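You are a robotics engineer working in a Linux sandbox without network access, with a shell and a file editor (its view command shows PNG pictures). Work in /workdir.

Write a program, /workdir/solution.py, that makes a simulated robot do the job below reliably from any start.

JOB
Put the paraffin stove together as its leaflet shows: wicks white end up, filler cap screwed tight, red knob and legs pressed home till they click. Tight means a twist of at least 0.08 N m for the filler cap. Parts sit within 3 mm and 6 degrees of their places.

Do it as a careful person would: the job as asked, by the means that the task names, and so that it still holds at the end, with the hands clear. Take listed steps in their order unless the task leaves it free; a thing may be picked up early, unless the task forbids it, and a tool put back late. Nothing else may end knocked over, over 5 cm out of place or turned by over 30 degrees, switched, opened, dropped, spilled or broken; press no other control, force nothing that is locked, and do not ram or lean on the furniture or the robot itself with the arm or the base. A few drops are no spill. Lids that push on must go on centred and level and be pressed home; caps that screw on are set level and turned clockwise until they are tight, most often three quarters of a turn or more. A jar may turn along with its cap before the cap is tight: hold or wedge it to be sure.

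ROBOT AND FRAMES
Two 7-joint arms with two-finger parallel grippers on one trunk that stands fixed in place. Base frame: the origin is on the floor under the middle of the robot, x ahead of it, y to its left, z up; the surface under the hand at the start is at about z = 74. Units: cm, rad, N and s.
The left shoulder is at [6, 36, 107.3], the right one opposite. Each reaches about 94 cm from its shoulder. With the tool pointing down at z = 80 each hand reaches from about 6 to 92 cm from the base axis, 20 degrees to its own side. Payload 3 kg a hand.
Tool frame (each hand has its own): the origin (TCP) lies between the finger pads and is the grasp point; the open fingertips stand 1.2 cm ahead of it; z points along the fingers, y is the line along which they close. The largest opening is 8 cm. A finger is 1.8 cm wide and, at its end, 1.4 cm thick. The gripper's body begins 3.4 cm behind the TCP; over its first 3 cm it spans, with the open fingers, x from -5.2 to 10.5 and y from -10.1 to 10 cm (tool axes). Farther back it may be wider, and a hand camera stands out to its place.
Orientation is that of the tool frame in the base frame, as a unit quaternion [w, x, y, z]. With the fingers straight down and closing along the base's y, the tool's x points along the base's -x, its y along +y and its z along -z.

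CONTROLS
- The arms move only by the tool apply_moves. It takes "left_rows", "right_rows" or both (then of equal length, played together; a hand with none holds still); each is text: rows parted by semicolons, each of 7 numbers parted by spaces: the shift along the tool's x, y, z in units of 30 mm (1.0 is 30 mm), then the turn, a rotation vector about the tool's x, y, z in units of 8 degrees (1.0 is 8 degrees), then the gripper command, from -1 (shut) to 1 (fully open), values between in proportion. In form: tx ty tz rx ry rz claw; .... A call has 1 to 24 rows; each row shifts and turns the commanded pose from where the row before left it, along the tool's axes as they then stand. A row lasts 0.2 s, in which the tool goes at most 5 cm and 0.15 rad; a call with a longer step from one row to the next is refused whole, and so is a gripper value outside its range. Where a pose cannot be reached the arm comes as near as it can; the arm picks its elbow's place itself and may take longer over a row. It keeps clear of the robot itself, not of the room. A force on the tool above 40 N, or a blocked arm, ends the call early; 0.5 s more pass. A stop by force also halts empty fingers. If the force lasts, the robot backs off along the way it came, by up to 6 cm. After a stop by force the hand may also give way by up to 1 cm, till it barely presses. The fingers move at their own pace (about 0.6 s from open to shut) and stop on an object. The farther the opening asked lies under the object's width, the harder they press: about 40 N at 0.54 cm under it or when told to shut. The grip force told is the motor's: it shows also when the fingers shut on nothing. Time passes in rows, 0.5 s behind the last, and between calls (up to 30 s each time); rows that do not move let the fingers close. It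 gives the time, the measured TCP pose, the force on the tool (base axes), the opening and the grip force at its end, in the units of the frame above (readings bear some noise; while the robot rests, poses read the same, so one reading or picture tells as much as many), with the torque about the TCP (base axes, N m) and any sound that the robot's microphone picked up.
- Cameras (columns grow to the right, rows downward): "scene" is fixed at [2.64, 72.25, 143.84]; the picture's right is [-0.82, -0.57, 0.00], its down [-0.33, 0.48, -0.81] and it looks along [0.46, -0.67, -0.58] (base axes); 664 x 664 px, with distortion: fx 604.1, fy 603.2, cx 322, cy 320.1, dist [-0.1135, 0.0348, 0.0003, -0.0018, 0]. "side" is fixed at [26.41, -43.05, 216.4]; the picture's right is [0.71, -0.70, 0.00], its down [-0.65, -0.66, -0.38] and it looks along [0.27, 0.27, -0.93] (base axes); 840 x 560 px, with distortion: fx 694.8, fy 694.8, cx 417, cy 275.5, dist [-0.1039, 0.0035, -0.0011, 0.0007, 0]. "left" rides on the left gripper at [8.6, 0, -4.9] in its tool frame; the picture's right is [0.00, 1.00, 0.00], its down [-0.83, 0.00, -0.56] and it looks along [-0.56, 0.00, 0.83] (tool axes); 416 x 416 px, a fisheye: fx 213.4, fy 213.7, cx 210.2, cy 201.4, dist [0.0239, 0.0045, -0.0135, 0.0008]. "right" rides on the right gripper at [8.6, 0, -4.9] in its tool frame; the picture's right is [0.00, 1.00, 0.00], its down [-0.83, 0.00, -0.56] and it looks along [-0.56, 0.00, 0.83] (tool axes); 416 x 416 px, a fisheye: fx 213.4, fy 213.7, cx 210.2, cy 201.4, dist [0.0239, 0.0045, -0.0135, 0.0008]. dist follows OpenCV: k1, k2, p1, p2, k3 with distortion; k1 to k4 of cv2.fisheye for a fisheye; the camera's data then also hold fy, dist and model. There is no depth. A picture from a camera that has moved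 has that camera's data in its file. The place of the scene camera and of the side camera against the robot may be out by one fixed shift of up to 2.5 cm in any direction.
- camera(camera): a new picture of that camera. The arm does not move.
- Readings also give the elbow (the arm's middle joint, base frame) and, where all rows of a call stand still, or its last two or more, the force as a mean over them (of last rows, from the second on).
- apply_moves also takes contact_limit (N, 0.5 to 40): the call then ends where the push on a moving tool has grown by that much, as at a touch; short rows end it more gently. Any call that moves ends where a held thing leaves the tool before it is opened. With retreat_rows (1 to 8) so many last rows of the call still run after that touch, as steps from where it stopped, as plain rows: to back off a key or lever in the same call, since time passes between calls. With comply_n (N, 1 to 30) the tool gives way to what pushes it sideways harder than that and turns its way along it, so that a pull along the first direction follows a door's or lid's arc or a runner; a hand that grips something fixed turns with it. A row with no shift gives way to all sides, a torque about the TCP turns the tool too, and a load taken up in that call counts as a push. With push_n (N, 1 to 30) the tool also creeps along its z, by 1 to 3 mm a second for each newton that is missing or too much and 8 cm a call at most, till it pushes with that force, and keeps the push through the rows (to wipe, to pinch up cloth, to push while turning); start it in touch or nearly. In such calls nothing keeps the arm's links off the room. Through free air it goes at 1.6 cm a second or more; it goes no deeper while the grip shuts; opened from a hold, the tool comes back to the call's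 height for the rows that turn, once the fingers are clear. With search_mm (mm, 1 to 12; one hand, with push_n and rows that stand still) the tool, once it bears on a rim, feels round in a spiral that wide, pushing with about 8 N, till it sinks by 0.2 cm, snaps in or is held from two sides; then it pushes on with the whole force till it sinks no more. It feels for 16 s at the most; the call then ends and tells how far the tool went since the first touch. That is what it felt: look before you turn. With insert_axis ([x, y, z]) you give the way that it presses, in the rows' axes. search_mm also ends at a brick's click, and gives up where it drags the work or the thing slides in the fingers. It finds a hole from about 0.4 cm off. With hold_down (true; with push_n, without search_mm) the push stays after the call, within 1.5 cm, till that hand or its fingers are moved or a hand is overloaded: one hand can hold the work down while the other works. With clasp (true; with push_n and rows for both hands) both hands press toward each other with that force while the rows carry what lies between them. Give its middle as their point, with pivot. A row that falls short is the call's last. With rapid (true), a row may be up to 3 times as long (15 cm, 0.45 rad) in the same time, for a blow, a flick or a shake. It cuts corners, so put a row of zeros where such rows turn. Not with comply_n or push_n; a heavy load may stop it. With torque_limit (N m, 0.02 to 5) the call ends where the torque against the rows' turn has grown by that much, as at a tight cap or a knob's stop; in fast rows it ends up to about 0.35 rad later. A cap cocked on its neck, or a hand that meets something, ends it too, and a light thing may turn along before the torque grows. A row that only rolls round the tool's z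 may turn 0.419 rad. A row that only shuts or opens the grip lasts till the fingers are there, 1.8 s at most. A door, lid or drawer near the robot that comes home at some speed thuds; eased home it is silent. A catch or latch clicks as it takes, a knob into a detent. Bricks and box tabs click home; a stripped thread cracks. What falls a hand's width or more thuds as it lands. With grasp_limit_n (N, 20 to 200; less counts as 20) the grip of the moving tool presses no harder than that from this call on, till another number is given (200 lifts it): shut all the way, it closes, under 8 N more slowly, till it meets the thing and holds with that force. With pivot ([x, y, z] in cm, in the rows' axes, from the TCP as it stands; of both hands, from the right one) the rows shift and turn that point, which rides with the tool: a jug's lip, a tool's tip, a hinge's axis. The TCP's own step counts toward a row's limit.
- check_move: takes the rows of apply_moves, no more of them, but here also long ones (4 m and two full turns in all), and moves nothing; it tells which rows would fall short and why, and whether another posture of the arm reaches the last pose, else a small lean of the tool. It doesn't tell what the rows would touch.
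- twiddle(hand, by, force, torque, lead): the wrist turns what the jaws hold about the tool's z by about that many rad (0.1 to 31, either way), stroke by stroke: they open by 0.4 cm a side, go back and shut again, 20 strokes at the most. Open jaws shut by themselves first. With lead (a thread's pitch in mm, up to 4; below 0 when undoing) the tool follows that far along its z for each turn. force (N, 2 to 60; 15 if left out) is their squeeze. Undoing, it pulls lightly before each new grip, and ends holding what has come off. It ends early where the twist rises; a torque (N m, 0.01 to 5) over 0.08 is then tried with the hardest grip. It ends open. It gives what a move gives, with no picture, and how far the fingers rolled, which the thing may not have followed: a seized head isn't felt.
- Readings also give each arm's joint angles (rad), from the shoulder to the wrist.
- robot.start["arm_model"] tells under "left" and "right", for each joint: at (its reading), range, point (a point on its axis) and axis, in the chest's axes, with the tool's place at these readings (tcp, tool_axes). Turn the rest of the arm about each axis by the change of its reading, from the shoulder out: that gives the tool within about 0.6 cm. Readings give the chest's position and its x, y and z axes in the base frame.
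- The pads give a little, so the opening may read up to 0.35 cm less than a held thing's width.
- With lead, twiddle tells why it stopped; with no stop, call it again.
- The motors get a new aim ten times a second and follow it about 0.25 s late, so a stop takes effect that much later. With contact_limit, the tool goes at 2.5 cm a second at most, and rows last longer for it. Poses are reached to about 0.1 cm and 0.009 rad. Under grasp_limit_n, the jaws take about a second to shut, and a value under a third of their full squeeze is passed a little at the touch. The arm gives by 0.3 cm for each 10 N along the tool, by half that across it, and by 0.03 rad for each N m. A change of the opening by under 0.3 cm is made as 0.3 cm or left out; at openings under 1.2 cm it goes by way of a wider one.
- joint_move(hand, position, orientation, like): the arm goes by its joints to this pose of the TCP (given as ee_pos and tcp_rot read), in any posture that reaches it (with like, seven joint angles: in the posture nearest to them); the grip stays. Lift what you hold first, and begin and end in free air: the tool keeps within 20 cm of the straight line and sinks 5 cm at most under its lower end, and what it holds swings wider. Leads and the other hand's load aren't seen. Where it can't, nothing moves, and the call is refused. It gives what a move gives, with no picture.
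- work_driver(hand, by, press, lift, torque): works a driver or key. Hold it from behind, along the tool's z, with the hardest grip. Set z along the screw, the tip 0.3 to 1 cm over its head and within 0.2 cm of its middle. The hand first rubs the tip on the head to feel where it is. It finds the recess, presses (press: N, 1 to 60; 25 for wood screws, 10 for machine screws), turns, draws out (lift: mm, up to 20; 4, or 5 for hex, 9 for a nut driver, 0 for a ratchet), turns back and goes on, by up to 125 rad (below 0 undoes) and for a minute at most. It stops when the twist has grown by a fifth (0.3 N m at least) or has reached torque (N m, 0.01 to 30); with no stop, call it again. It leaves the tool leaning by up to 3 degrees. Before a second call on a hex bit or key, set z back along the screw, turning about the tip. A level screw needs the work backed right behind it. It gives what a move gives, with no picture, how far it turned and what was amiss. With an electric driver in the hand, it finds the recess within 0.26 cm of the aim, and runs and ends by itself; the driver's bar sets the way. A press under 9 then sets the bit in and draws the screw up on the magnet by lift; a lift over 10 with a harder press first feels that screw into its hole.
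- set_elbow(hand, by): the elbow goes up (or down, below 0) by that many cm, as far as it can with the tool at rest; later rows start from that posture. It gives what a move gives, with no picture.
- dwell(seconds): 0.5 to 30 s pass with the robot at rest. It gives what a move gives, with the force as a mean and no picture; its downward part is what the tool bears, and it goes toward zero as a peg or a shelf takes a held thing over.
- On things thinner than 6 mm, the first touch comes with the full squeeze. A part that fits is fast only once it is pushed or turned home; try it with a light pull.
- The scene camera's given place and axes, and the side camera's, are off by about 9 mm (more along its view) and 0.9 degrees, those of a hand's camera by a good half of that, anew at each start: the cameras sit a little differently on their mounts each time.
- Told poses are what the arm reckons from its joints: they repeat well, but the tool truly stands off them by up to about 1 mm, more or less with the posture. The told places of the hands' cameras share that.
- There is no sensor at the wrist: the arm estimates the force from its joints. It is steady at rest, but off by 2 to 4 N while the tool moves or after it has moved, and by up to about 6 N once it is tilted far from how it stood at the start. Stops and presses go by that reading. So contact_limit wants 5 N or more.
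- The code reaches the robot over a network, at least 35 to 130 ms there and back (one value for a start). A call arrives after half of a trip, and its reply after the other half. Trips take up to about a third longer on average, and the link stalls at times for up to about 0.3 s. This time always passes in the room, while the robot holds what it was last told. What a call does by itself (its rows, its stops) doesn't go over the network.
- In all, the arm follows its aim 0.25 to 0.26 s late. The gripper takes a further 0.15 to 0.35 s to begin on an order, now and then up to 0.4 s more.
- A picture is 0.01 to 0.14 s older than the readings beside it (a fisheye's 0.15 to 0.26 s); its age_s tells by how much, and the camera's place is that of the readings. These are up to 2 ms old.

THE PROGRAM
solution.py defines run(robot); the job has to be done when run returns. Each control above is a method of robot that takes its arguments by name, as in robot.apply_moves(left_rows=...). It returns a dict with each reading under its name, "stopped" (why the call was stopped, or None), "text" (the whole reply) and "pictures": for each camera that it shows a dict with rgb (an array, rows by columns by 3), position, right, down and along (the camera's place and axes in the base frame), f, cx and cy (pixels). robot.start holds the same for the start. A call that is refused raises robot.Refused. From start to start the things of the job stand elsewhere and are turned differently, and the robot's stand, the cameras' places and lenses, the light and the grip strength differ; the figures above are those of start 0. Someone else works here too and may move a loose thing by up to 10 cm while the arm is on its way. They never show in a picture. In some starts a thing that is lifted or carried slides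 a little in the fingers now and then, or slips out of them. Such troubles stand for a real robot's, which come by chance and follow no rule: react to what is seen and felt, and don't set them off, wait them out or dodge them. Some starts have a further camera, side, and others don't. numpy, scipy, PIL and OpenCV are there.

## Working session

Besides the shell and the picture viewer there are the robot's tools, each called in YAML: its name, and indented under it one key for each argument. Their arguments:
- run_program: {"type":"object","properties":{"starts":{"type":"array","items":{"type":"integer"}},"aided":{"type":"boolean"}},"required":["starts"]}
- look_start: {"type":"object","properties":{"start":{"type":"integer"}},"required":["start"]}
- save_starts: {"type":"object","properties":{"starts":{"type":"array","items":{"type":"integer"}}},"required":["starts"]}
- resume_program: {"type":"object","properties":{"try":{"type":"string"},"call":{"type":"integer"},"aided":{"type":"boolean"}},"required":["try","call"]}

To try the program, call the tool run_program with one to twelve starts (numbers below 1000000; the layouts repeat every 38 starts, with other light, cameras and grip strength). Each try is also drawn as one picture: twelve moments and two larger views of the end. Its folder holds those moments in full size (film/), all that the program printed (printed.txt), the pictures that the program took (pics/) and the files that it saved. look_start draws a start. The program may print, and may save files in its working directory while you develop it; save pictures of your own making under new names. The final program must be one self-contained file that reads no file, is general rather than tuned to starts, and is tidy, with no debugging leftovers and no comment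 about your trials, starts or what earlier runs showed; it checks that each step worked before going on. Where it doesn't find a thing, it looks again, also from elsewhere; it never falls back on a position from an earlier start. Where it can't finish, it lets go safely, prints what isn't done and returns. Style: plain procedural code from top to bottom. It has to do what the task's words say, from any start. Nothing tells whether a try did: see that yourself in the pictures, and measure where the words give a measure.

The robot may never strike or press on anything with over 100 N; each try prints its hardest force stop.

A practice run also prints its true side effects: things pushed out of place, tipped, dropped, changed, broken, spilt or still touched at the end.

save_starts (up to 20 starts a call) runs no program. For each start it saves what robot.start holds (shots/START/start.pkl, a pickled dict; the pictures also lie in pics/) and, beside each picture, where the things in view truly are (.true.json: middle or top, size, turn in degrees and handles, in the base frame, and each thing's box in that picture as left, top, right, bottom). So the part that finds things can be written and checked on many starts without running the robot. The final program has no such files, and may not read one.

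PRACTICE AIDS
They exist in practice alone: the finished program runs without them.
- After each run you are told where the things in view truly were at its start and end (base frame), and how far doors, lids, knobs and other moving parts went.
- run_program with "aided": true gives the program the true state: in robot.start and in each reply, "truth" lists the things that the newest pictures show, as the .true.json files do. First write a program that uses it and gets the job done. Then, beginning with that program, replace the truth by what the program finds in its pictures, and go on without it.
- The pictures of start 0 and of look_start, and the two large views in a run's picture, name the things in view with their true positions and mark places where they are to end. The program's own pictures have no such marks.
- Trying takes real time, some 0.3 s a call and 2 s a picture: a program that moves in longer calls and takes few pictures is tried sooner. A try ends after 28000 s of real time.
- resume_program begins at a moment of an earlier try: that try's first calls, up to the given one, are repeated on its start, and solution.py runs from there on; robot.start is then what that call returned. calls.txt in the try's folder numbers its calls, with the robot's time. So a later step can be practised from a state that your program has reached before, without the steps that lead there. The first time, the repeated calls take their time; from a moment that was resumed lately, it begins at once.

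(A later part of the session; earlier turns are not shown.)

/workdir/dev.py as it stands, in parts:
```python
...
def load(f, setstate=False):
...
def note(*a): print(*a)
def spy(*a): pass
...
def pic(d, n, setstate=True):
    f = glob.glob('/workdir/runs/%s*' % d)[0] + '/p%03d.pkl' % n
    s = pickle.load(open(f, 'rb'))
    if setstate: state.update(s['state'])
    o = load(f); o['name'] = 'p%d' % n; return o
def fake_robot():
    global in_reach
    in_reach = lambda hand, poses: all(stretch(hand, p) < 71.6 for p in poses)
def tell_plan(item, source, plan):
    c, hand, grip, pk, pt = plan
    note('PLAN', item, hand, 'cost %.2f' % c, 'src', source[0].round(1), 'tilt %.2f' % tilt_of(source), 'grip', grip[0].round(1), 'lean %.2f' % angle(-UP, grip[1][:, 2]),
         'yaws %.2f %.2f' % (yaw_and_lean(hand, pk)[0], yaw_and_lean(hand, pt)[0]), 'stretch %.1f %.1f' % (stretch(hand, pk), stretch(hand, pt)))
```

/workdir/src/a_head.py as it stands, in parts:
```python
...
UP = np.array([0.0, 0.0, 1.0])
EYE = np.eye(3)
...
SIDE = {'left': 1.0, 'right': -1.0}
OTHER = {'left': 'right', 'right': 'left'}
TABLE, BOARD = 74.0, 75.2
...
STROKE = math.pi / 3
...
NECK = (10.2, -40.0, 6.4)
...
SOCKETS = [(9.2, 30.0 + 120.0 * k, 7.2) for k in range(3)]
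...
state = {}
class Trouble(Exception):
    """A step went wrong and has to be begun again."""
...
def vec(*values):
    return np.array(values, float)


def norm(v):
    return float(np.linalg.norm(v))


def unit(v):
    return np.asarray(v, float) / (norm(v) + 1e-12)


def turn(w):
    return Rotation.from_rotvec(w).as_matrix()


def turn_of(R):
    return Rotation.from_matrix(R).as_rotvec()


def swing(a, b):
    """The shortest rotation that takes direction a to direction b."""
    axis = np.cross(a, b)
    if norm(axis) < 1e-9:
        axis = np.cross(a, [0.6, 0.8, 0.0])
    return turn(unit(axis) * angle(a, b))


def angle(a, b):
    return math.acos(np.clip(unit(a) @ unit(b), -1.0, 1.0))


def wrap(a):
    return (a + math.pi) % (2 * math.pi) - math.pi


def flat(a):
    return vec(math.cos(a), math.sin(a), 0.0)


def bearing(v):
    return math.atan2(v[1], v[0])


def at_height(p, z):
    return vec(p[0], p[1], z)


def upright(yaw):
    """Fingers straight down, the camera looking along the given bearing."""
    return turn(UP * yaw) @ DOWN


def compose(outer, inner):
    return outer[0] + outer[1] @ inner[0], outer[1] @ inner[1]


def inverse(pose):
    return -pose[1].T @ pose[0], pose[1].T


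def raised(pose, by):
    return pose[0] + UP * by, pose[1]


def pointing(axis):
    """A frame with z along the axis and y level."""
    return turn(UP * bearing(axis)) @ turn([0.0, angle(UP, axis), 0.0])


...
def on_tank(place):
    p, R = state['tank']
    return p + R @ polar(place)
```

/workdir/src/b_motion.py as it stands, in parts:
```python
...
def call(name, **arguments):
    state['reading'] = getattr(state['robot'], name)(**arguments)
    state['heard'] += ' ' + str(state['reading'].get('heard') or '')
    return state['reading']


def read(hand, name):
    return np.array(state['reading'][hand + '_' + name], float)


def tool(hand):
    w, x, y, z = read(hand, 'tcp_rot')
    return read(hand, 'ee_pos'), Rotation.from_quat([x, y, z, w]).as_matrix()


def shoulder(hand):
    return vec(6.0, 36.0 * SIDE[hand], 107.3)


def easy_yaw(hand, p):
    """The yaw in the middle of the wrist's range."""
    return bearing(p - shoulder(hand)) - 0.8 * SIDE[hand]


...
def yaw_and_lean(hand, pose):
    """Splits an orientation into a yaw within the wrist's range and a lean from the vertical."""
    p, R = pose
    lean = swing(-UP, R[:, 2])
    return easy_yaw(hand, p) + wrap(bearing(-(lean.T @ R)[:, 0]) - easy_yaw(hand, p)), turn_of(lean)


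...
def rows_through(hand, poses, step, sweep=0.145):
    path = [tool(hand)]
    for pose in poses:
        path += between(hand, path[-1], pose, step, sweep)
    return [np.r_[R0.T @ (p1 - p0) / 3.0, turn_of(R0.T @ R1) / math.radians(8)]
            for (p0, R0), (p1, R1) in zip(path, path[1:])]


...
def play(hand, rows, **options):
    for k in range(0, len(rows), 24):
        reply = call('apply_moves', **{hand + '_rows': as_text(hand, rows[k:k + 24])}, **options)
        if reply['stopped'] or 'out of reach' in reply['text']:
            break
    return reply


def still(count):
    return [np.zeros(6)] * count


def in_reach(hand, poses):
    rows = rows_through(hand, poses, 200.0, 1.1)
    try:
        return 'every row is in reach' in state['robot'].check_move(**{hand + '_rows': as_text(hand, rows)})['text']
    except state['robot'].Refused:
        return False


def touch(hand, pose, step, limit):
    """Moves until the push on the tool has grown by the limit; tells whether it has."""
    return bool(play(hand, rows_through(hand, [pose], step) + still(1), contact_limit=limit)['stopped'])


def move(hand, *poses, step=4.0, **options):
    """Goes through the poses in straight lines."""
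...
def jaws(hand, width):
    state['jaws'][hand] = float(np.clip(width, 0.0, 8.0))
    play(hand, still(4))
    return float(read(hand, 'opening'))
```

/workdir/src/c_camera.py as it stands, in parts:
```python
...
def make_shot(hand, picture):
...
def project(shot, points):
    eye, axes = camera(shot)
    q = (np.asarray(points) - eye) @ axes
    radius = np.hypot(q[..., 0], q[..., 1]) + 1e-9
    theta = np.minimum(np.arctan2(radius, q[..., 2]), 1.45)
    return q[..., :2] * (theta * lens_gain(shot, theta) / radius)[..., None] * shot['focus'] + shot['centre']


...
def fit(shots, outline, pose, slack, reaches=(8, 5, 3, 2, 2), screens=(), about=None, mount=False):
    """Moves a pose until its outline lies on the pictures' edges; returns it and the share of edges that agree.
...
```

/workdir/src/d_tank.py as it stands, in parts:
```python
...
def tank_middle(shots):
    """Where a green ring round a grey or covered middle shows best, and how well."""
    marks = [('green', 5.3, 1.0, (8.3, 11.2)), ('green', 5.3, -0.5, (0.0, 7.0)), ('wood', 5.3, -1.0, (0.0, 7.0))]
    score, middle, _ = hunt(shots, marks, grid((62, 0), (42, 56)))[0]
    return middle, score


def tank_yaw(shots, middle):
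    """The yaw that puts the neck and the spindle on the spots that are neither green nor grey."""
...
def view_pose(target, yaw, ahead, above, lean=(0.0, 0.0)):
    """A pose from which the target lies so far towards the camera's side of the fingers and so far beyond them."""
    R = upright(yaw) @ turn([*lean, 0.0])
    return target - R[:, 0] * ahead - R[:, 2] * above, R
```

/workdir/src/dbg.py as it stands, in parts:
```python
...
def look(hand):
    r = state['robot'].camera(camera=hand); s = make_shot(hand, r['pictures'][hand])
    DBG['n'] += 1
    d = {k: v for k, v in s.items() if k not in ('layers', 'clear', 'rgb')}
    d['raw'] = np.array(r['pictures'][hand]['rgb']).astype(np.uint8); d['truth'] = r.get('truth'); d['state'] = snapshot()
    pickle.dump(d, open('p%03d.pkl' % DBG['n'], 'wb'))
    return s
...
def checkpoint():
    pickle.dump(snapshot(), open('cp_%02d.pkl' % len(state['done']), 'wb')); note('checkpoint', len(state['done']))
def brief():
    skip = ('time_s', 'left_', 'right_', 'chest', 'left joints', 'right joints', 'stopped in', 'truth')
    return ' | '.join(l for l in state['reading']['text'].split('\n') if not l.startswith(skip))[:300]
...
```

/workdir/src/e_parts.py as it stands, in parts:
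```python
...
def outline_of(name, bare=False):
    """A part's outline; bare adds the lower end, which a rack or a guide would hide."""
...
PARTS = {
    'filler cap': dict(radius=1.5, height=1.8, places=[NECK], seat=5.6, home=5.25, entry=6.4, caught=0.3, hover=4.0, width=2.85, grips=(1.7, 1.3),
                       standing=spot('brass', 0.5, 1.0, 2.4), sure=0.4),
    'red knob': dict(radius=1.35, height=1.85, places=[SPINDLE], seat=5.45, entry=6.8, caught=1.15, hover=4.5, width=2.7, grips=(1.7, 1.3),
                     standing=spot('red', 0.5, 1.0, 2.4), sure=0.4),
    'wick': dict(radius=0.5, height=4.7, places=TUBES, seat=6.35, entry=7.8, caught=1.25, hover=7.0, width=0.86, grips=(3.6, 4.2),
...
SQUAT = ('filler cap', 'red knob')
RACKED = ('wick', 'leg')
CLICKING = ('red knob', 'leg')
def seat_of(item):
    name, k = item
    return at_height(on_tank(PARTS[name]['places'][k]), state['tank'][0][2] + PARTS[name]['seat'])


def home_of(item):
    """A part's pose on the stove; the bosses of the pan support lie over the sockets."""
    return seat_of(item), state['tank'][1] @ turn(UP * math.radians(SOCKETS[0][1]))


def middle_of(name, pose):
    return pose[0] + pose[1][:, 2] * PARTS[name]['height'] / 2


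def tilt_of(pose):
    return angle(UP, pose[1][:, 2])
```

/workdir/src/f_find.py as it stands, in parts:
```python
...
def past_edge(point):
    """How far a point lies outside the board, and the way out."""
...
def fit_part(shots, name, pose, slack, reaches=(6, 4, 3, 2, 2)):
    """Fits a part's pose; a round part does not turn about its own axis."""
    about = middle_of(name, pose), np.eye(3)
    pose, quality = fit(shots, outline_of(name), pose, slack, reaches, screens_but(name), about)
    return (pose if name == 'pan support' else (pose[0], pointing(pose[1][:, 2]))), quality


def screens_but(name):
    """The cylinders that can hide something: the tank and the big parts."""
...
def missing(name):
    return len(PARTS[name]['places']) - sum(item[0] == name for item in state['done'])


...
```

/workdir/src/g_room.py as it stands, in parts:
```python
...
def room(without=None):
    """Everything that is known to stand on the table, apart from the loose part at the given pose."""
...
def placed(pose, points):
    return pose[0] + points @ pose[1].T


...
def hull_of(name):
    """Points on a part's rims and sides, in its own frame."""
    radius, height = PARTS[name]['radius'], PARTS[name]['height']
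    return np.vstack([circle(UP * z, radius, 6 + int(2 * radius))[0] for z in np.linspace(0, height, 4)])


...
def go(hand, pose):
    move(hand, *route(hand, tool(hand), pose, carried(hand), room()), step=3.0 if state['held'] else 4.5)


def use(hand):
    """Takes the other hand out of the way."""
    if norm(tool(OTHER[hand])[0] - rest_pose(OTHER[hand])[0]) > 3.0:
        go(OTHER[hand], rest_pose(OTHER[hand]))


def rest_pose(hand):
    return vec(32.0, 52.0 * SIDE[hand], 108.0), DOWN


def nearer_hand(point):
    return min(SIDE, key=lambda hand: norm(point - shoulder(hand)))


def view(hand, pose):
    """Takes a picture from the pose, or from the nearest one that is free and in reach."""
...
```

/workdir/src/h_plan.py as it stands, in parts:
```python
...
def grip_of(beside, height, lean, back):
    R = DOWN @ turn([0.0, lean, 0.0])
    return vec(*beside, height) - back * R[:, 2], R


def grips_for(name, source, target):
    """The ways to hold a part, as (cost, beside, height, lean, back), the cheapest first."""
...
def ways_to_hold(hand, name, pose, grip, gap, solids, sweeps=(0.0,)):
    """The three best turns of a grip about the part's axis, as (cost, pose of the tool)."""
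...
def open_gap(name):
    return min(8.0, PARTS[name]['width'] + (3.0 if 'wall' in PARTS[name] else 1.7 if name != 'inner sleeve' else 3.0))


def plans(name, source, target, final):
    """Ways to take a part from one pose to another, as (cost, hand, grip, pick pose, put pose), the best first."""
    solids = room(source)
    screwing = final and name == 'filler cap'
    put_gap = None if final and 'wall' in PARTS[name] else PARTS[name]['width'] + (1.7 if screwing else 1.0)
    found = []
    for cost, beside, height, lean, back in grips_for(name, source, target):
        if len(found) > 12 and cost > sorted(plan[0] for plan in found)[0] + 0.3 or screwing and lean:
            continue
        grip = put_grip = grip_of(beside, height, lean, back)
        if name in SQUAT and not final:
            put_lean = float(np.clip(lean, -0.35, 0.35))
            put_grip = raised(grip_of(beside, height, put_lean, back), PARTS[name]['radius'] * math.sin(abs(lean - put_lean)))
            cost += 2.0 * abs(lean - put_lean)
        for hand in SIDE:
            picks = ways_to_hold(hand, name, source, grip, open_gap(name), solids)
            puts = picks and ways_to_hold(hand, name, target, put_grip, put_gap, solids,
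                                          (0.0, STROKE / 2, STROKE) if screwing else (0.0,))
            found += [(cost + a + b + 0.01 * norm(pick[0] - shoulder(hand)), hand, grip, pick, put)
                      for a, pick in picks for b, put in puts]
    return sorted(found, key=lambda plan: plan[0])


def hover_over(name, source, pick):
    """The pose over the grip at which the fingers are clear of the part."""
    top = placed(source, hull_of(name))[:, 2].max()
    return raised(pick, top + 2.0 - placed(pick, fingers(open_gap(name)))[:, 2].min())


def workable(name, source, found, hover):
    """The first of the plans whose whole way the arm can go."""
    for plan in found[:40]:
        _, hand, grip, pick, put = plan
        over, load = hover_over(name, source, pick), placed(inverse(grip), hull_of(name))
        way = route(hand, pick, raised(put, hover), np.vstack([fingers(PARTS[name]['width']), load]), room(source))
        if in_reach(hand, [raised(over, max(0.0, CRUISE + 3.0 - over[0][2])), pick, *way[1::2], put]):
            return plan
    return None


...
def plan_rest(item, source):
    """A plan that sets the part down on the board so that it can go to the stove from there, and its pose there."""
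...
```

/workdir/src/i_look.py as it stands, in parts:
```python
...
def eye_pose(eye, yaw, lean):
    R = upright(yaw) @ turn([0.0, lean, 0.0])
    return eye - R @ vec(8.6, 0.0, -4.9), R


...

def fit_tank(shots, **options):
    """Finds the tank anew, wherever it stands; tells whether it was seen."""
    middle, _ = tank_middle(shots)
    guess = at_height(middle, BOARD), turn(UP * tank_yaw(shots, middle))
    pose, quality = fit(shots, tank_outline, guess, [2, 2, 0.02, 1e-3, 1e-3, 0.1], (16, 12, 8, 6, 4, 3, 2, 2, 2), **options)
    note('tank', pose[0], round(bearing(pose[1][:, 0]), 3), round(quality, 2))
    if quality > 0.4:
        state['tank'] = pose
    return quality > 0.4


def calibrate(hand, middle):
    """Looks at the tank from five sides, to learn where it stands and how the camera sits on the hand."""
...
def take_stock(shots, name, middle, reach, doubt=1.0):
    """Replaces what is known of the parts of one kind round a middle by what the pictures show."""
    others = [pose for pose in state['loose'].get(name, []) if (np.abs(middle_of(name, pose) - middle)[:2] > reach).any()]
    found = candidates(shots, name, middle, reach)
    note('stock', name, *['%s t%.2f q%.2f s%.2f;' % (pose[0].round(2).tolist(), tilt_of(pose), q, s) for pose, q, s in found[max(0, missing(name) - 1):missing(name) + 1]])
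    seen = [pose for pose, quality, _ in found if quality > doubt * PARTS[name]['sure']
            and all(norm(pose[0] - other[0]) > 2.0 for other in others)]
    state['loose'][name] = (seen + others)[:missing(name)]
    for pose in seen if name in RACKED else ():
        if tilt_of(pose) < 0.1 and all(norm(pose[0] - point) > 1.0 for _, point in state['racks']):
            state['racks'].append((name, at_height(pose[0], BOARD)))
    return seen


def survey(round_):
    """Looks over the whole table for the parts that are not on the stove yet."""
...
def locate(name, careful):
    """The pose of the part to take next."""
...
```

```bash
cd /workdir && cat > src/j_work.py <<'E'
# ---------------------------------------------------------------- taking a part
# state['held'] is the name of the part in the hand and its pose in the tool's frame, or None.

def is_holding(hand, name):
    width = PARTS[name]['width']
    return state['jaws'][hand] == 0 and abs(read(hand, 'opening') - width) < min(0.35, 0.6 * width)


def pick(hand, name, source, pose):
    """Takes a last look from above the part, grips it and lifts it."""
    use(hand)
    jaws(hand, open_gap(name))
    go(hand, hover_over(name, source, pose))
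    slack = [1.0, 1.0, 0.01, 1e-3, 1e-3, 0.1 if tilt_of(source) > 1.0 or name == 'pan support' else 1e-3]
    seen, quality = fit([look(hand)], outline_of(name), source, slack, (8, 6, 4, 3, 2, 2), screens_but(name))
    note('pick', name, seen[0], 'shift', seen[0] - source[0], round(quality, 2))
    if quality < 0.8 * PARTS[name]['sure'] or norm(seen[0] - source[0]) > 1.2:
        raise Trouble('the %s is not where it was' % name)
    inside = compose(inverse(pose), source)
    pose = compose(seen, inverse(inside))
    move(hand, hover_over(name, seen, pose))
    for height in (1.0, 0.0):
        move(hand, raised(pose, height), step=0.5, contact_limit=9)
    jaws(hand, 0.0)
    note('grip', read(hand, 'opening'))
    if not is_holding(hand, name):
        raise Trouble('the fingers did not close on the %s' % name)
    state['loose'][name] = [other for other in state['loose'][name] if other is not source]
    state['held'], state['taken from'] = (name, inside), seen
    move(hand, raised(pose, 3.0), step=0.6)


def in_hand(shot):
    """A picture with its camera's place given in the tool's frame."""
    eye, axes = compose(inverse(shot['tool']), (shot['eye'], shot['axes']))
    return {**shot, 'eye': eye, 'axes': axes}


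def past_held(shot):
    """A picture with the held part masked out."""
    clear = shot['clear'].copy()
    if state['held'] and state['held'][0] != 'pan support':
        name, inside = state['held']
        pixels = project(shot, placed(compose(shot['tool'], inside), hull_of(name)))
        cv2.fillConvexPoly(clear, cv2.convexHull(pixels.astype(np.int32)), 0)
    return {**shot, 'clear': cv2.erode(clear, np.ones((5, 5), np.uint8))}


def refit_held(hand, shots):
    """Corrects the held part's pose in the hand."""
    name, inside = state['held']
    if not is_holding(hand, name):
        raise Trouble('the %s has slipped out of the fingers' % name)
    slack = [0.3, 0.05, 0.3, 0.08, 0.08, 0.08] if 'wall' in PARTS[name] else [0.1, 0.02, 0.1, 0.003, 0.03, 0.003]
    pose, quality = fit([in_hand(shot) for shot in shots], outline_of(name, True), inside, slack, (8, 6, 4, 3, 2, 2),
                        about=(0 * UP, EYE))
    change = compose(pose, inverse(inside))
    note('held', change[0], turn_of(change[1]), round(quality, 2))
    if quality > 0.7 * PARTS[name]['sure']:
        state['held'] = name, pose


def let_go(hand):
    """Opens the fingers a little and lifts them off."""
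    if state['jaws'][hand] == 0:
        jaws(hand, read(hand, 'opening') + 1.0)
    state['held'] = None
    move(hand, raised(tool(hand), 5.0), step=0.8)


def press(hand, force, rows, **options):
    """Pushes straight down with the given force."""
    stopped = play(hand, still(rows), push_n=force, insert_axis=list(-tool(hand)[1][2]), **options)['stopped']
    if stopped and 'search_mm' not in options:
        raise Trouble(stopped)


def ease(hand, force):
    """Takes back what the arm has given under a push."""
    play(hand, rows_through(hand, [raised(tool(hand), 0.028 * force)], 0.3) + still(1))


def put_down(hand, pose, resting):
    """Sets the held part down off the stove, where it is expected to come to rest."""
    name = state['held'][0]
    go(hand, raised(pose, 3.0))
    if not touch(hand, raised(pose, 1.0), 0.5, 8):
        touch(hand, raised(pose, -0.5), 0.2, 5)
    if name in RACKED and tool(hand)[0][2] > pose[0][2] + 0.7:
        press(hand, 8, 4, search_mm=5)
    note('down', tool(hand)[0] - pose[0])
    let_go(hand)
    state['loose'][name].append(resting)


# ---------------------------------------------------------------- putting a part on the stove

def refit_tank(shots):
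    """Corrects the tank's pose as these pictures show it; tells whether they show it near where it was."""
    p, R = state['tank']
    pose, quality = fit([past_held(shot) for shot in shots], tank_outline, (at_height(p, BOARD), turn(UP * bearing(R[:, 0]))),
                        [0.5, 0.5, 0.05, 1e-4, 1e-4, 0.02], (8, 6, 4, 3, 2, 2), screens_but(None)[1:])
    note('tank', pose[0], 'shift', pose[0] - p, round(bearing(pose[1][:, 0]) - bearing(R[:, 0]), 4), round(quality, 2))
    if quality > 0.4:
        state['tank'] = pose
    return quality > 0.4


def find_tank_again(hand):
    for round_ in range(3):
        middle = tank_middle([past_held(shot) for shot in round_tank(hand, state['tank'][0], 22.0, round_)])[0]
        if fit_tank([past_held(shot) for shot in round_tank(hand, middle, 13.0, round_)]):
            return
    raise Trouble('the tank was not found again')


def round_tank(hand, middle, distance, round_):
    """Pictures of the tank from three sides."""
    yaws = easy_yaw(hand, middle) + 0.2 * round_ + vec(-1.9, 0.0, 1.9)
    return [view(hand, eye_pose(at_height(middle, 101.0) - distance * flat(yaw), yaw, 0.0)) for yaw in yaws]


def overview_pose(hand, item, over):
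    """A second place from which the camera sees the seat past the held part."""
    name = item[0]
    yaw, easy = yaw_and_lean(hand, over)[0], easy_yaw(hand, over[0])
    if name == 'leg':
        yaws = [easy + wrap(bearing(state['tank'][0] - seat_of(item)) + by - easy) for by in (-0.6, 0.0, 0.6)]
        yaw = max(yaws, key=lambda other: min(abs(other - yaw), 0.8) - 9.0 * (abs(other - easy) > 2.5))
        return at_height(seat_of(item), over[0][2]), upright(yaw)
    ahead = 7.0 + PARTS[name]['radius'] * ('wall' in PARTS[name])
    return view_pose(at_height(state['tank'][0], over[0][2]), yaw, ahead, 4.0)


def aim(item, R):
    """The tool's pose, turned about as R is, that sets the held part upright on its seat."""
    foot, axes = state['held'][1]
    R = swing(R @ axes[:, 2], UP) @ R
    if item[0] == 'pan support':
        R = turn(UP * wrap(3 * (bearing(home_of(item)[1][:, 0]) - bearing(R @ axes[:, 0]))) / 3) @ R
    return seat_of(item) - R @ foot, R


def line_up(hand, item, put):
    """Brings the held part over its seat, by what the camera shows of both; returns the tool's pose for the seat."""
    hover = PARTS[item[0]]['hover']
    for _ in range(3):
        shots = [view(hand, overview_pose(hand, item, raised(put, hover)))]
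        go(hand, raised(put, hover))
        shots.append(look(hand))
        refit_held(hand, shots)
        if refit_tank(shots):
            put = aim(item, put[1])
            move(hand, raised(put, hover))
            return put
        find_tank_again(hand)
        put = way_home(hand, item)
    raise Trouble('the tank cannot be made out')


def insert(hand, item, put, aside):
    """Lowers the held part into its guide, feeling round for it if need be; tells whether it has gone in."""
    part = PARTS[item[0]]
    depth = part['entry'] - part['seat']
    put = put[0] + aside * unit(at_height(put[1][:, 0], 0.0)), put[1]
    if not touch(hand, raised(put, depth + 1.2), 0.5, 8) and not touch(hand, raised(put, depth + 0.5), 0.3, 8):
        spy('over', item[0], hand)
        touch(hand, raised(put, -0.4), 0.2, 5)
        note('touch', tool(hand)[0] - put[0])
        for options in ({}, {'search_mm': 4}):
            if tool(hand)[0][2] - put[0][2] > part['caught']:
                press(hand, 9, 4, **options)
                note('search', options, tool(hand)[0] - put[0], brief())
    return tool(hand)[0][2] - put[0][2] <= part['caught']


def click_home(hand, name):
    for force in (16, 22, 28):
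        if 'snap' not in state['heard']:
            press(hand, force, 6)
            note('press', force, tool(hand)[0], state['heard'].split())
    press(hand, 14, 3)
    ease(hand, 14)
    if 'snap' not in state['heard']:
        raise Trouble('the %s did not click' % name)


def screw(hand, R):
    """Turns the cap stroke by stroke until the twist has risen to the torque asked for."""
    middle, rolled = tool(hand)[0], 0.0
    for _ in range(24):
        reply = call('twiddle', hand=hand, by=STROKE, force=15, torque=0.13, lead=2)
        state['jaws'][hand], state['held'] = float(read(hand, 'opening')), None
        rolled += float(reply['fingers rolled'])
        if reply['stopped']:
            note('screw', round(rolled, 1), reply['stopped'], tool(hand)[0])
        if 'rose to the torque' in str(reply['stopped']):
            return
        move(hand, (at_height(middle, tool(hand)[0][2]), R))
    raise Trouble('the filler cap does not get tight')


def is_home(hand, item):
    name = item[0]
    shots = [look(hand)]
    p, R = tool(hand)
    yaw = yaw_and_lean(hand, (p, R))[0]
    top = seat_of(item) + UP * PARTS[name]['height']
    shots.append(view(hand, view_pose(top, yaw - math.copysign(1.3, yaw - easy_yaw(hand, p)), 1.0, 6.0)))
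    refit_tank(shots)
    home = at_height(seat_of(item), state['tank'][0][2] + PARTS[name].get('home', PARTS[name]['seat'])), home_of(item)[1]
    pose, quality = fit_part(shots, name, home, [0.2, 0.2, 0.3, 0.03, 0.03, 0.03])
    note('home', middle_of(name, pose) - middle_of(name, home), round(tilt_of(pose), 3), round(quality, 2))
    spy('end', name, hand)
    return True


def put_on(hand, item, put):
    name = item[0]
    state['heard'] = ''
    for aside in (0.0, 0.0, 0.5, -0.5, None):
        if aside is None:
            raise Trouble('the %s does not go into its place' % name)
        put = line_up(hand, item, put)
        if insert(hand, item, put, aside):
            break
        move(hand, raised(tool(hand), 2.0), step=0.5)
    if name in CLICKING:
        click_home(hand, name)
    if name == 'filler cap':
        screw(hand, put[1])
    let_go(hand)
    state['done'].add(item)
    is_home(hand, item)


def draw_tank_near():
    """Slides the tank a little towards the robot, by a leg socket, if its neck is beyond the reach of both hands."""
    neck = on_tank(NECK)
    hand = nearer_hand(neck + vec(0.0, 3.0, 0.0))
    if min(norm((neck - shoulder(each))[:2]) for each in SIDE) < 79.2:
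        return
    way = min(4.5, norm((neck - shoulder(hand))[:2]) - 78.0) * unit(at_height(shoulder(hand) - neck, 0.0))
    socket = max((on_tank(place) for place in SOCKETS), key=lambda point: point @ way)
    yaw = bearing(socket - state['tank'][0])
    pose = at_height(socket, BOARD + 6.8), upright(easy_yaw(hand, socket) + wrap(2 * (yaw - easy_yaw(hand, socket))) / 2)
    use(hand)
    jaws(hand, 3.8)
    go(hand, raised(pose, 3.0))
    move(hand, pose, step=0.4, contact_limit=9)
    jaws(hand, 0.0)
    note('NOTE socket', read(hand, 'opening'))
    move(hand, (pose[0] + way, pose[1]), step=0.3, contact_limit=25)
    let_go(hand)
    state['tank'] = state['tank'][0] + way, state['tank'][1]
    find_tank_again(hand)


# ---------------------------------------------------------------- the job

def bring_home(item, careful):
    """Takes one part to the stove, by way of a rest on the board where it cannot go there at once."""
    name = item[0]
    for _ in range(4):
        source = locate(name, careful)
        direct = not (name in SQUAT and tilt_of(source) > 0.1)
        plan = direct and workable(name, source, plans(name, source, home_of(item), True), PARTS[name]['hover'])
        plan, resting = (plan, None) if plan else plan_rest(item, source)
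        tell_plan(item if resting is None else ('rest', resting[0]), source, plan)
        _, hand, _, grip_pose, put = plan
        pick(hand, name, source, grip_pose)
        if resting is None:
            return put_on(hand, item, put)
        put_down(hand, put, resting)
    raise Trouble('the %s cannot be brought to the stove' % name)


def recover():
    """Gets the working hand empty and clear; a part that it still holds goes back to where it came from."""
    hand = state['hand']
    try:
        if state['held'] and is_holding(hand, state['held'][0]):
            move(hand, raised(tool(hand), 2.5), step=0.5, contact_limit=12)
            put_down(hand, compose(state['taken from'], inverse(state['held'][1])), state['taken from'])
    except Trouble as trouble:
        print('While putting a part back:', trouble)
    try:
        let_go(hand)
    except Trouble as trouble:
        print('While letting go:', trouble)


def insist(step, *arguments, attempts=6):
    """Tries a step until it works; the step is told how often it has failed."""
    for attempt in range(attempts):
        try:
            return step(*arguments, attempt)
        except Trouble as trouble:
            print('Trying again:', trouble)
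            note('TROUBLE', arguments, trouble, brief())
            recover()
    raise Trouble('too many tries have failed')


def get_to_know(hand, attempt):
    pictures = state['robot'].start['pictures']
    middle = state['tank'][0] if 'tank' in state else tank_middle([make_shot(each, pictures[each]) for each in SIDE])[0]
    calibrate(hand, middle)


def prepare(attempt):
    survey(attempt)
    draw_tank_near()


def assemble(item, attempt):
    if attempt in (2, 4):
        state['surveys'] += 1
        survey(state['surveys'])
    bring_home(item, attempt > 0)


def run(robot):
    state.update(robot=robot, reading=robot.start, heard='', hand='left', held=None, done=set(), loose={}, racks=[],
                 surveys=0, jaws={hand: 8.0 for hand in SIDE}, mount={hand: np.zeros(6) for hand in SIDE},
                 balance={hand: np.ones(3, np.float32) for hand in SIDE})
    items = [(name, k) for name in PARTS for k in range(len(PARTS[name]['places']))]
    try:
        if not resume():
            for hand in SIDE:
                insist(get_to_know, hand, attempts=2)
            insist(prepare, attempts=2)
            checkpoint()
        for item in items:
            if item not in state['done']:
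                insist(assemble, item, attempts=ATTEMPTS)
                checkpoint()
    except Trouble as trouble:
        print('Stopped:', trouble)
    try:
        use(OTHER[state['hand']])
    except Trouble as trouble:
        print('While drawing back:', trouble)
    undone = [name for name in PARTS if missing(name)]
    print('Not done: ' + ', '.join(undone) if undone else 'The stove is put together.')
E
python3 - <<'E'
p='/workdir/src/h_plan.py'; s=open(p).read()
a=s.index("def plans("); b=s.index("def hover_over")
s=s[:a]+'''def ways_home(hand, name, home, grip, solids):
    """The cap needs room for the strokes that turn it; a sleeve's wall leaves no more room than the fingers take."""
    if name == 'filler cap':
        return ways_to_hold(hand, name, home, grip, open_gap(name), solids, (0.0, STROKE / 2, STROKE))
    return ways_to_hold(hand, name, home, grip, None if 'wall' in PARTS[name] else PARTS[name]['width'] + 1.0, solids)


def ways_down(hand, name, target, beside, height, lean, back, solids):
    """A squat part may be let go leaning, since it falls onto its lower end."""
    for left in (0.0, 0.2, 0.35, 0.5, 0.62) if name in SQUAT else (0.0,):
        grip = grip_of(beside, height, lean - math.copysign(min(left, abs(lean)), lean), back)
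        grip = raised(grip, PARTS[name]['radius'] * math.sin(left))
        ways = ways_to_hold(hand, name, target, grip, PARTS[name]['width'] + 1.0, solids)
        if ways or left >= abs(lean):
            return [(cost + 2.0 * left, pose) for cost, pose in ways]
    return []


def plans(name, source, target, final):
    """Ways to take a part from one pose to another, as (cost, hand, grip, pick pose, put pose), the best first."""
    solids = room(source)
    found = []
    for cost, *hold in grips_for(name, source, target):
        grip = grip_of(*hold)
        if len(found) > 12 and cost > min(plan[0] for plan in found) or final and name == 'filler cap' and hold[2]:
            continue
        for hand in SIDE:
            picks = ways_to_hold(hand, name, source, grip, open_gap(name), solids)
            if picks:
                puts = ways_home(hand, name, target, grip, solids) if final else ways_down(hand, name, target, *hold, solids)
                found += [(cost + a + b + 0.01 * norm(pick[0] - shoulder(hand)), hand, grip, pick, put)
                          for a, pick in picks for b, put in puts]
    return sorted(found, key=lambda plan: plan[0])


def way_home(hand, item):
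    """The tool's pose for the seat, with the part held as it is."""
    name, inside = state['held']
    grip = inverse(inside)
    if name == 'pan support':
        grip = compose((0 * UP, turn(UP * -bearing(grip[0]))), grip)
    for _, put in ways_home(hand, name, home_of(item), grip, room()):
        if in_reach(hand, [raised(put, PARTS[name]['hover']), put]):
            return put
    raise Trouble('the %s cannot reach its place as it is held' % name)


'''+s[b:]
s=s.replace('''        if in_reach(hand, [raised(over, max''','''        use(hand)
        if in_reach(hand, [raised(over, max''')
open(p,'w').write(s)
p='/workdir/src/g_room.py'; s=open(p).read()
s=s.replace('''        go(OTHER[hand], rest_pose(OTHER[hand]))
''','''        go(OTHER[hand], rest_pose(OTHER[hand]))
    state['hand'] = hand
''')
open(p,'w').write(s)
p='/workdir/src/i_look.py'; s=open(p).read()
s=s.replace('''for other in others)]
    state['loose']''','''for other in others)][:missing(name)]
    state['loose']''')
s=s.replace("if tilt_of(pose) < 0.1 and all(","if tilt_of(pose) < 0.1 and past_edge(pose[0])[0] < -1.0 and all(")
s=s.replace("(16, 12, 8, 6, 4, 3, 2, 2, 2), **options)","(16, 12, 8, 6, 4, 3, 2, 2, 2),\n                        screens, mount=mount)")
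s=s.replace('''def fit_tank(shots, **options):''','''def fit_tank(shots, mount=False):''')
s=s.replace('''    guess = at_height(middle, BOARD), turn(UP * tank_yaw(shots, middle))
''','''    guess = at_height(middle, BOARD), turn(UP * tank_yaw(shots, middle))
    screens = [(at_height(middle, foot[2]), *rest) for foot, *rest in screens_but(None)[1:]] if state['done'] else []
''')
open(p,'w').write(s)
p='/workdir/src/b_motion.py'; s=open(p).read()
s=s.replace('''    state['reading'] = getattr(state['robot'], name)(**arguments)
''','''    try:
        state['reading'] = getattr(state['robot'], name)(**arguments)
    except state['robot'].Refused as refusal:
        raise Trouble(str(refusal))
''')
open(p,'w').write(s)
E
cat >> src/dbg.py <<'E'
ATTEMPTS = 3
def resume():
    import os
    if not os.path.exists('/workdir/resume.txt') or state['robot'].start['time_s'] < 1: return False
    d, n = open('/workdir/resume.txt').read().split()
    state.update(pickle.load(open('/workdir/runs/%s/cp_%02d.pkl' % (d, int(n)), 'rb'))); call('dwell', seconds=0.5); note('checkpoint', 0); return True
E
cat > rs.sh <<'E'
#!/bin/bash
# rs.sh run_dir n : prepares a resume from checkpoint n, prints the call number
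t=$(grep -E "checkpoint $2\$" /workdir/runs/$1/log.txt | tail -1 | awk '{print $1}'); echo "$1 $2" > /workdir/resume.txt
awk -v t=$t '$2<t+0.55{n=$1; l=$0} END{print l}' /workdir/runs/$1/calls.txt
E
chmod +x rs.sh; ./build.sh dbg; cat > t1.py <<'E'
from dev import *
fake_robot()
def use(h): pass
import dev; dev.use=use
for run,n,name in (('020_start4',33,'red knob'),('020_start14',26,'filler cap')):
    pic(run,n); src=state['loose'][name][0]; t=time.time(); pl,tg=plan_rest((name,0),src); tell_plan(tg[0],src,pl); print('put tilt',angle(-UP,pl[4][1][:,2]),time.time()-t)
pic('020_start0',23); state['racks']=[r for r in state['racks'] if r[1][1]<30 or r[0]=='leg']
name='filler cap'; src=(vec(43.87,36.15,74.43),pointing(turn([0,-.43,0])@UP)); state['loose'][name]=[src]
t=time.time(); pl,tg=plan_rest((name,0),src); tell_plan(tg[0],src,pl); print('put tilt',angle(-UP,pl[4][1][:,2]),time.time()-t)
name='inner sleeve'; src=state['loose'][name][0]
for flip in (0,1):
    if flip: src=(src[0]+src[1][:,2]*8.6,pointing(-src[1][:,2])); state['loose'][name]=[src]
    t=time.time(); f=plans(name,src,home_of((name,0)),True); print(src[1][:,2],len(f),time.time()-t)
    if f: tell_plan(0,src,f[0])
    else: pl,tg=plan_rest((name,0),src); tell_plan(tg[0],src,pl); print(tg[1][:,2],time.time()-t)
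E
python3 t1.py
```

```text
PLAN [49.711 13.797 75.2  ] left cost 2.93 src [44.8 24.  75.3] tilt 1.57 grip [0.8 0.  1.5] lean 1.30 yaws -0.04 -3.14 stretch 28.7 34.4
put tilt 0.9500000000014305 3.706475019454956
PLAN [54.366 20.614 75.2  ] left cost 3.56 src [62.5 46.6 75.5] tilt 1.57 grip [-0.6  0.   2.3] lean 0.80 yaws 1.58 -1.92 stretch 56.0 43.5
put tilt 0.30000000000646604 4.386655807495117
PLAN [46.868 11.635 75.2  ] left cost 1.16 src [43.9 36.2 74.4] tilt 0.43 grip [0.  0.  2.5] lean 0.00 yaws -0.35 -1.05 stretch 25.4 39.8
put tilt 2.0000888986069337e-06 2.094519853591919
[-0.996  0.09   0.   ] 0 0.6790175437927246
PLAN [52.014 -6.583 78.02 ] right cost 2.92 src [ 83.1 -32.1  76.8] tilt 1.57 grip [-0.8  0.   4.5] lean 1.27 yaws 3.05 2.07 stretch 59.5 44.9
[-0.5    0.866  0.   ] 10.259509086608887
[ 0.996 -0.09  -0.   ] 0 0.4341287612915039
PLAN [52.014 -6.583 78.02 ] right cost 3.49 src [ 74.5 -31.4  76.8] tilt 1.57 grip [0.8 0.  4.1] lean 1.87 yaws 3.05 -1.02 stretch 59.5 43.6
[-0.5    0.866  0.   ] 11.004528045654297
```

```bash
cd /workdir && ls && cat build.sh && wc -l src/*.py
```

```text
__pycache__
ba0.py
build.sh
dev.py
dims.py
geo0.pkl
geo0.py
knobs.py
lg.sh
mont.py
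pics
rs.sh
runs
shots
sm.py
solution.py
src
start0
t1.py
t2.py
t3.py
t4.py
tab.py
tab2.py
tab3.py
vis0.py
#!/bin/bash
# build.sh [extra files in src]  -> solution.py
cd /workdir; cat src/[a-z]_*.py > solution.py; for f in "$@"; do cat src/$f.py >> solution.py; done; python3 -m py_compile solution.py
  121 src/a_head.py
  117 src/b_motion.py
   39 src/base0.py
  289 src/c_camera.py
  102 src/d_tank.py
   38 src/dbg.py
   25 src/e1.py
   29 src/e2.py
   30 src/e3.py
   17 src/e4.py
   25 src/e5.py
   39 src/e6.py
   19 src/e7.py
   13 src/e8.py
   24 src/e9.py
  116 src/e_parts.py
  100 src/f_find.py
  128 src/g_room.py
  154 src/h_plan.py
  121 src/i_look.py
  345 src/j_work.py
 1891 total
```

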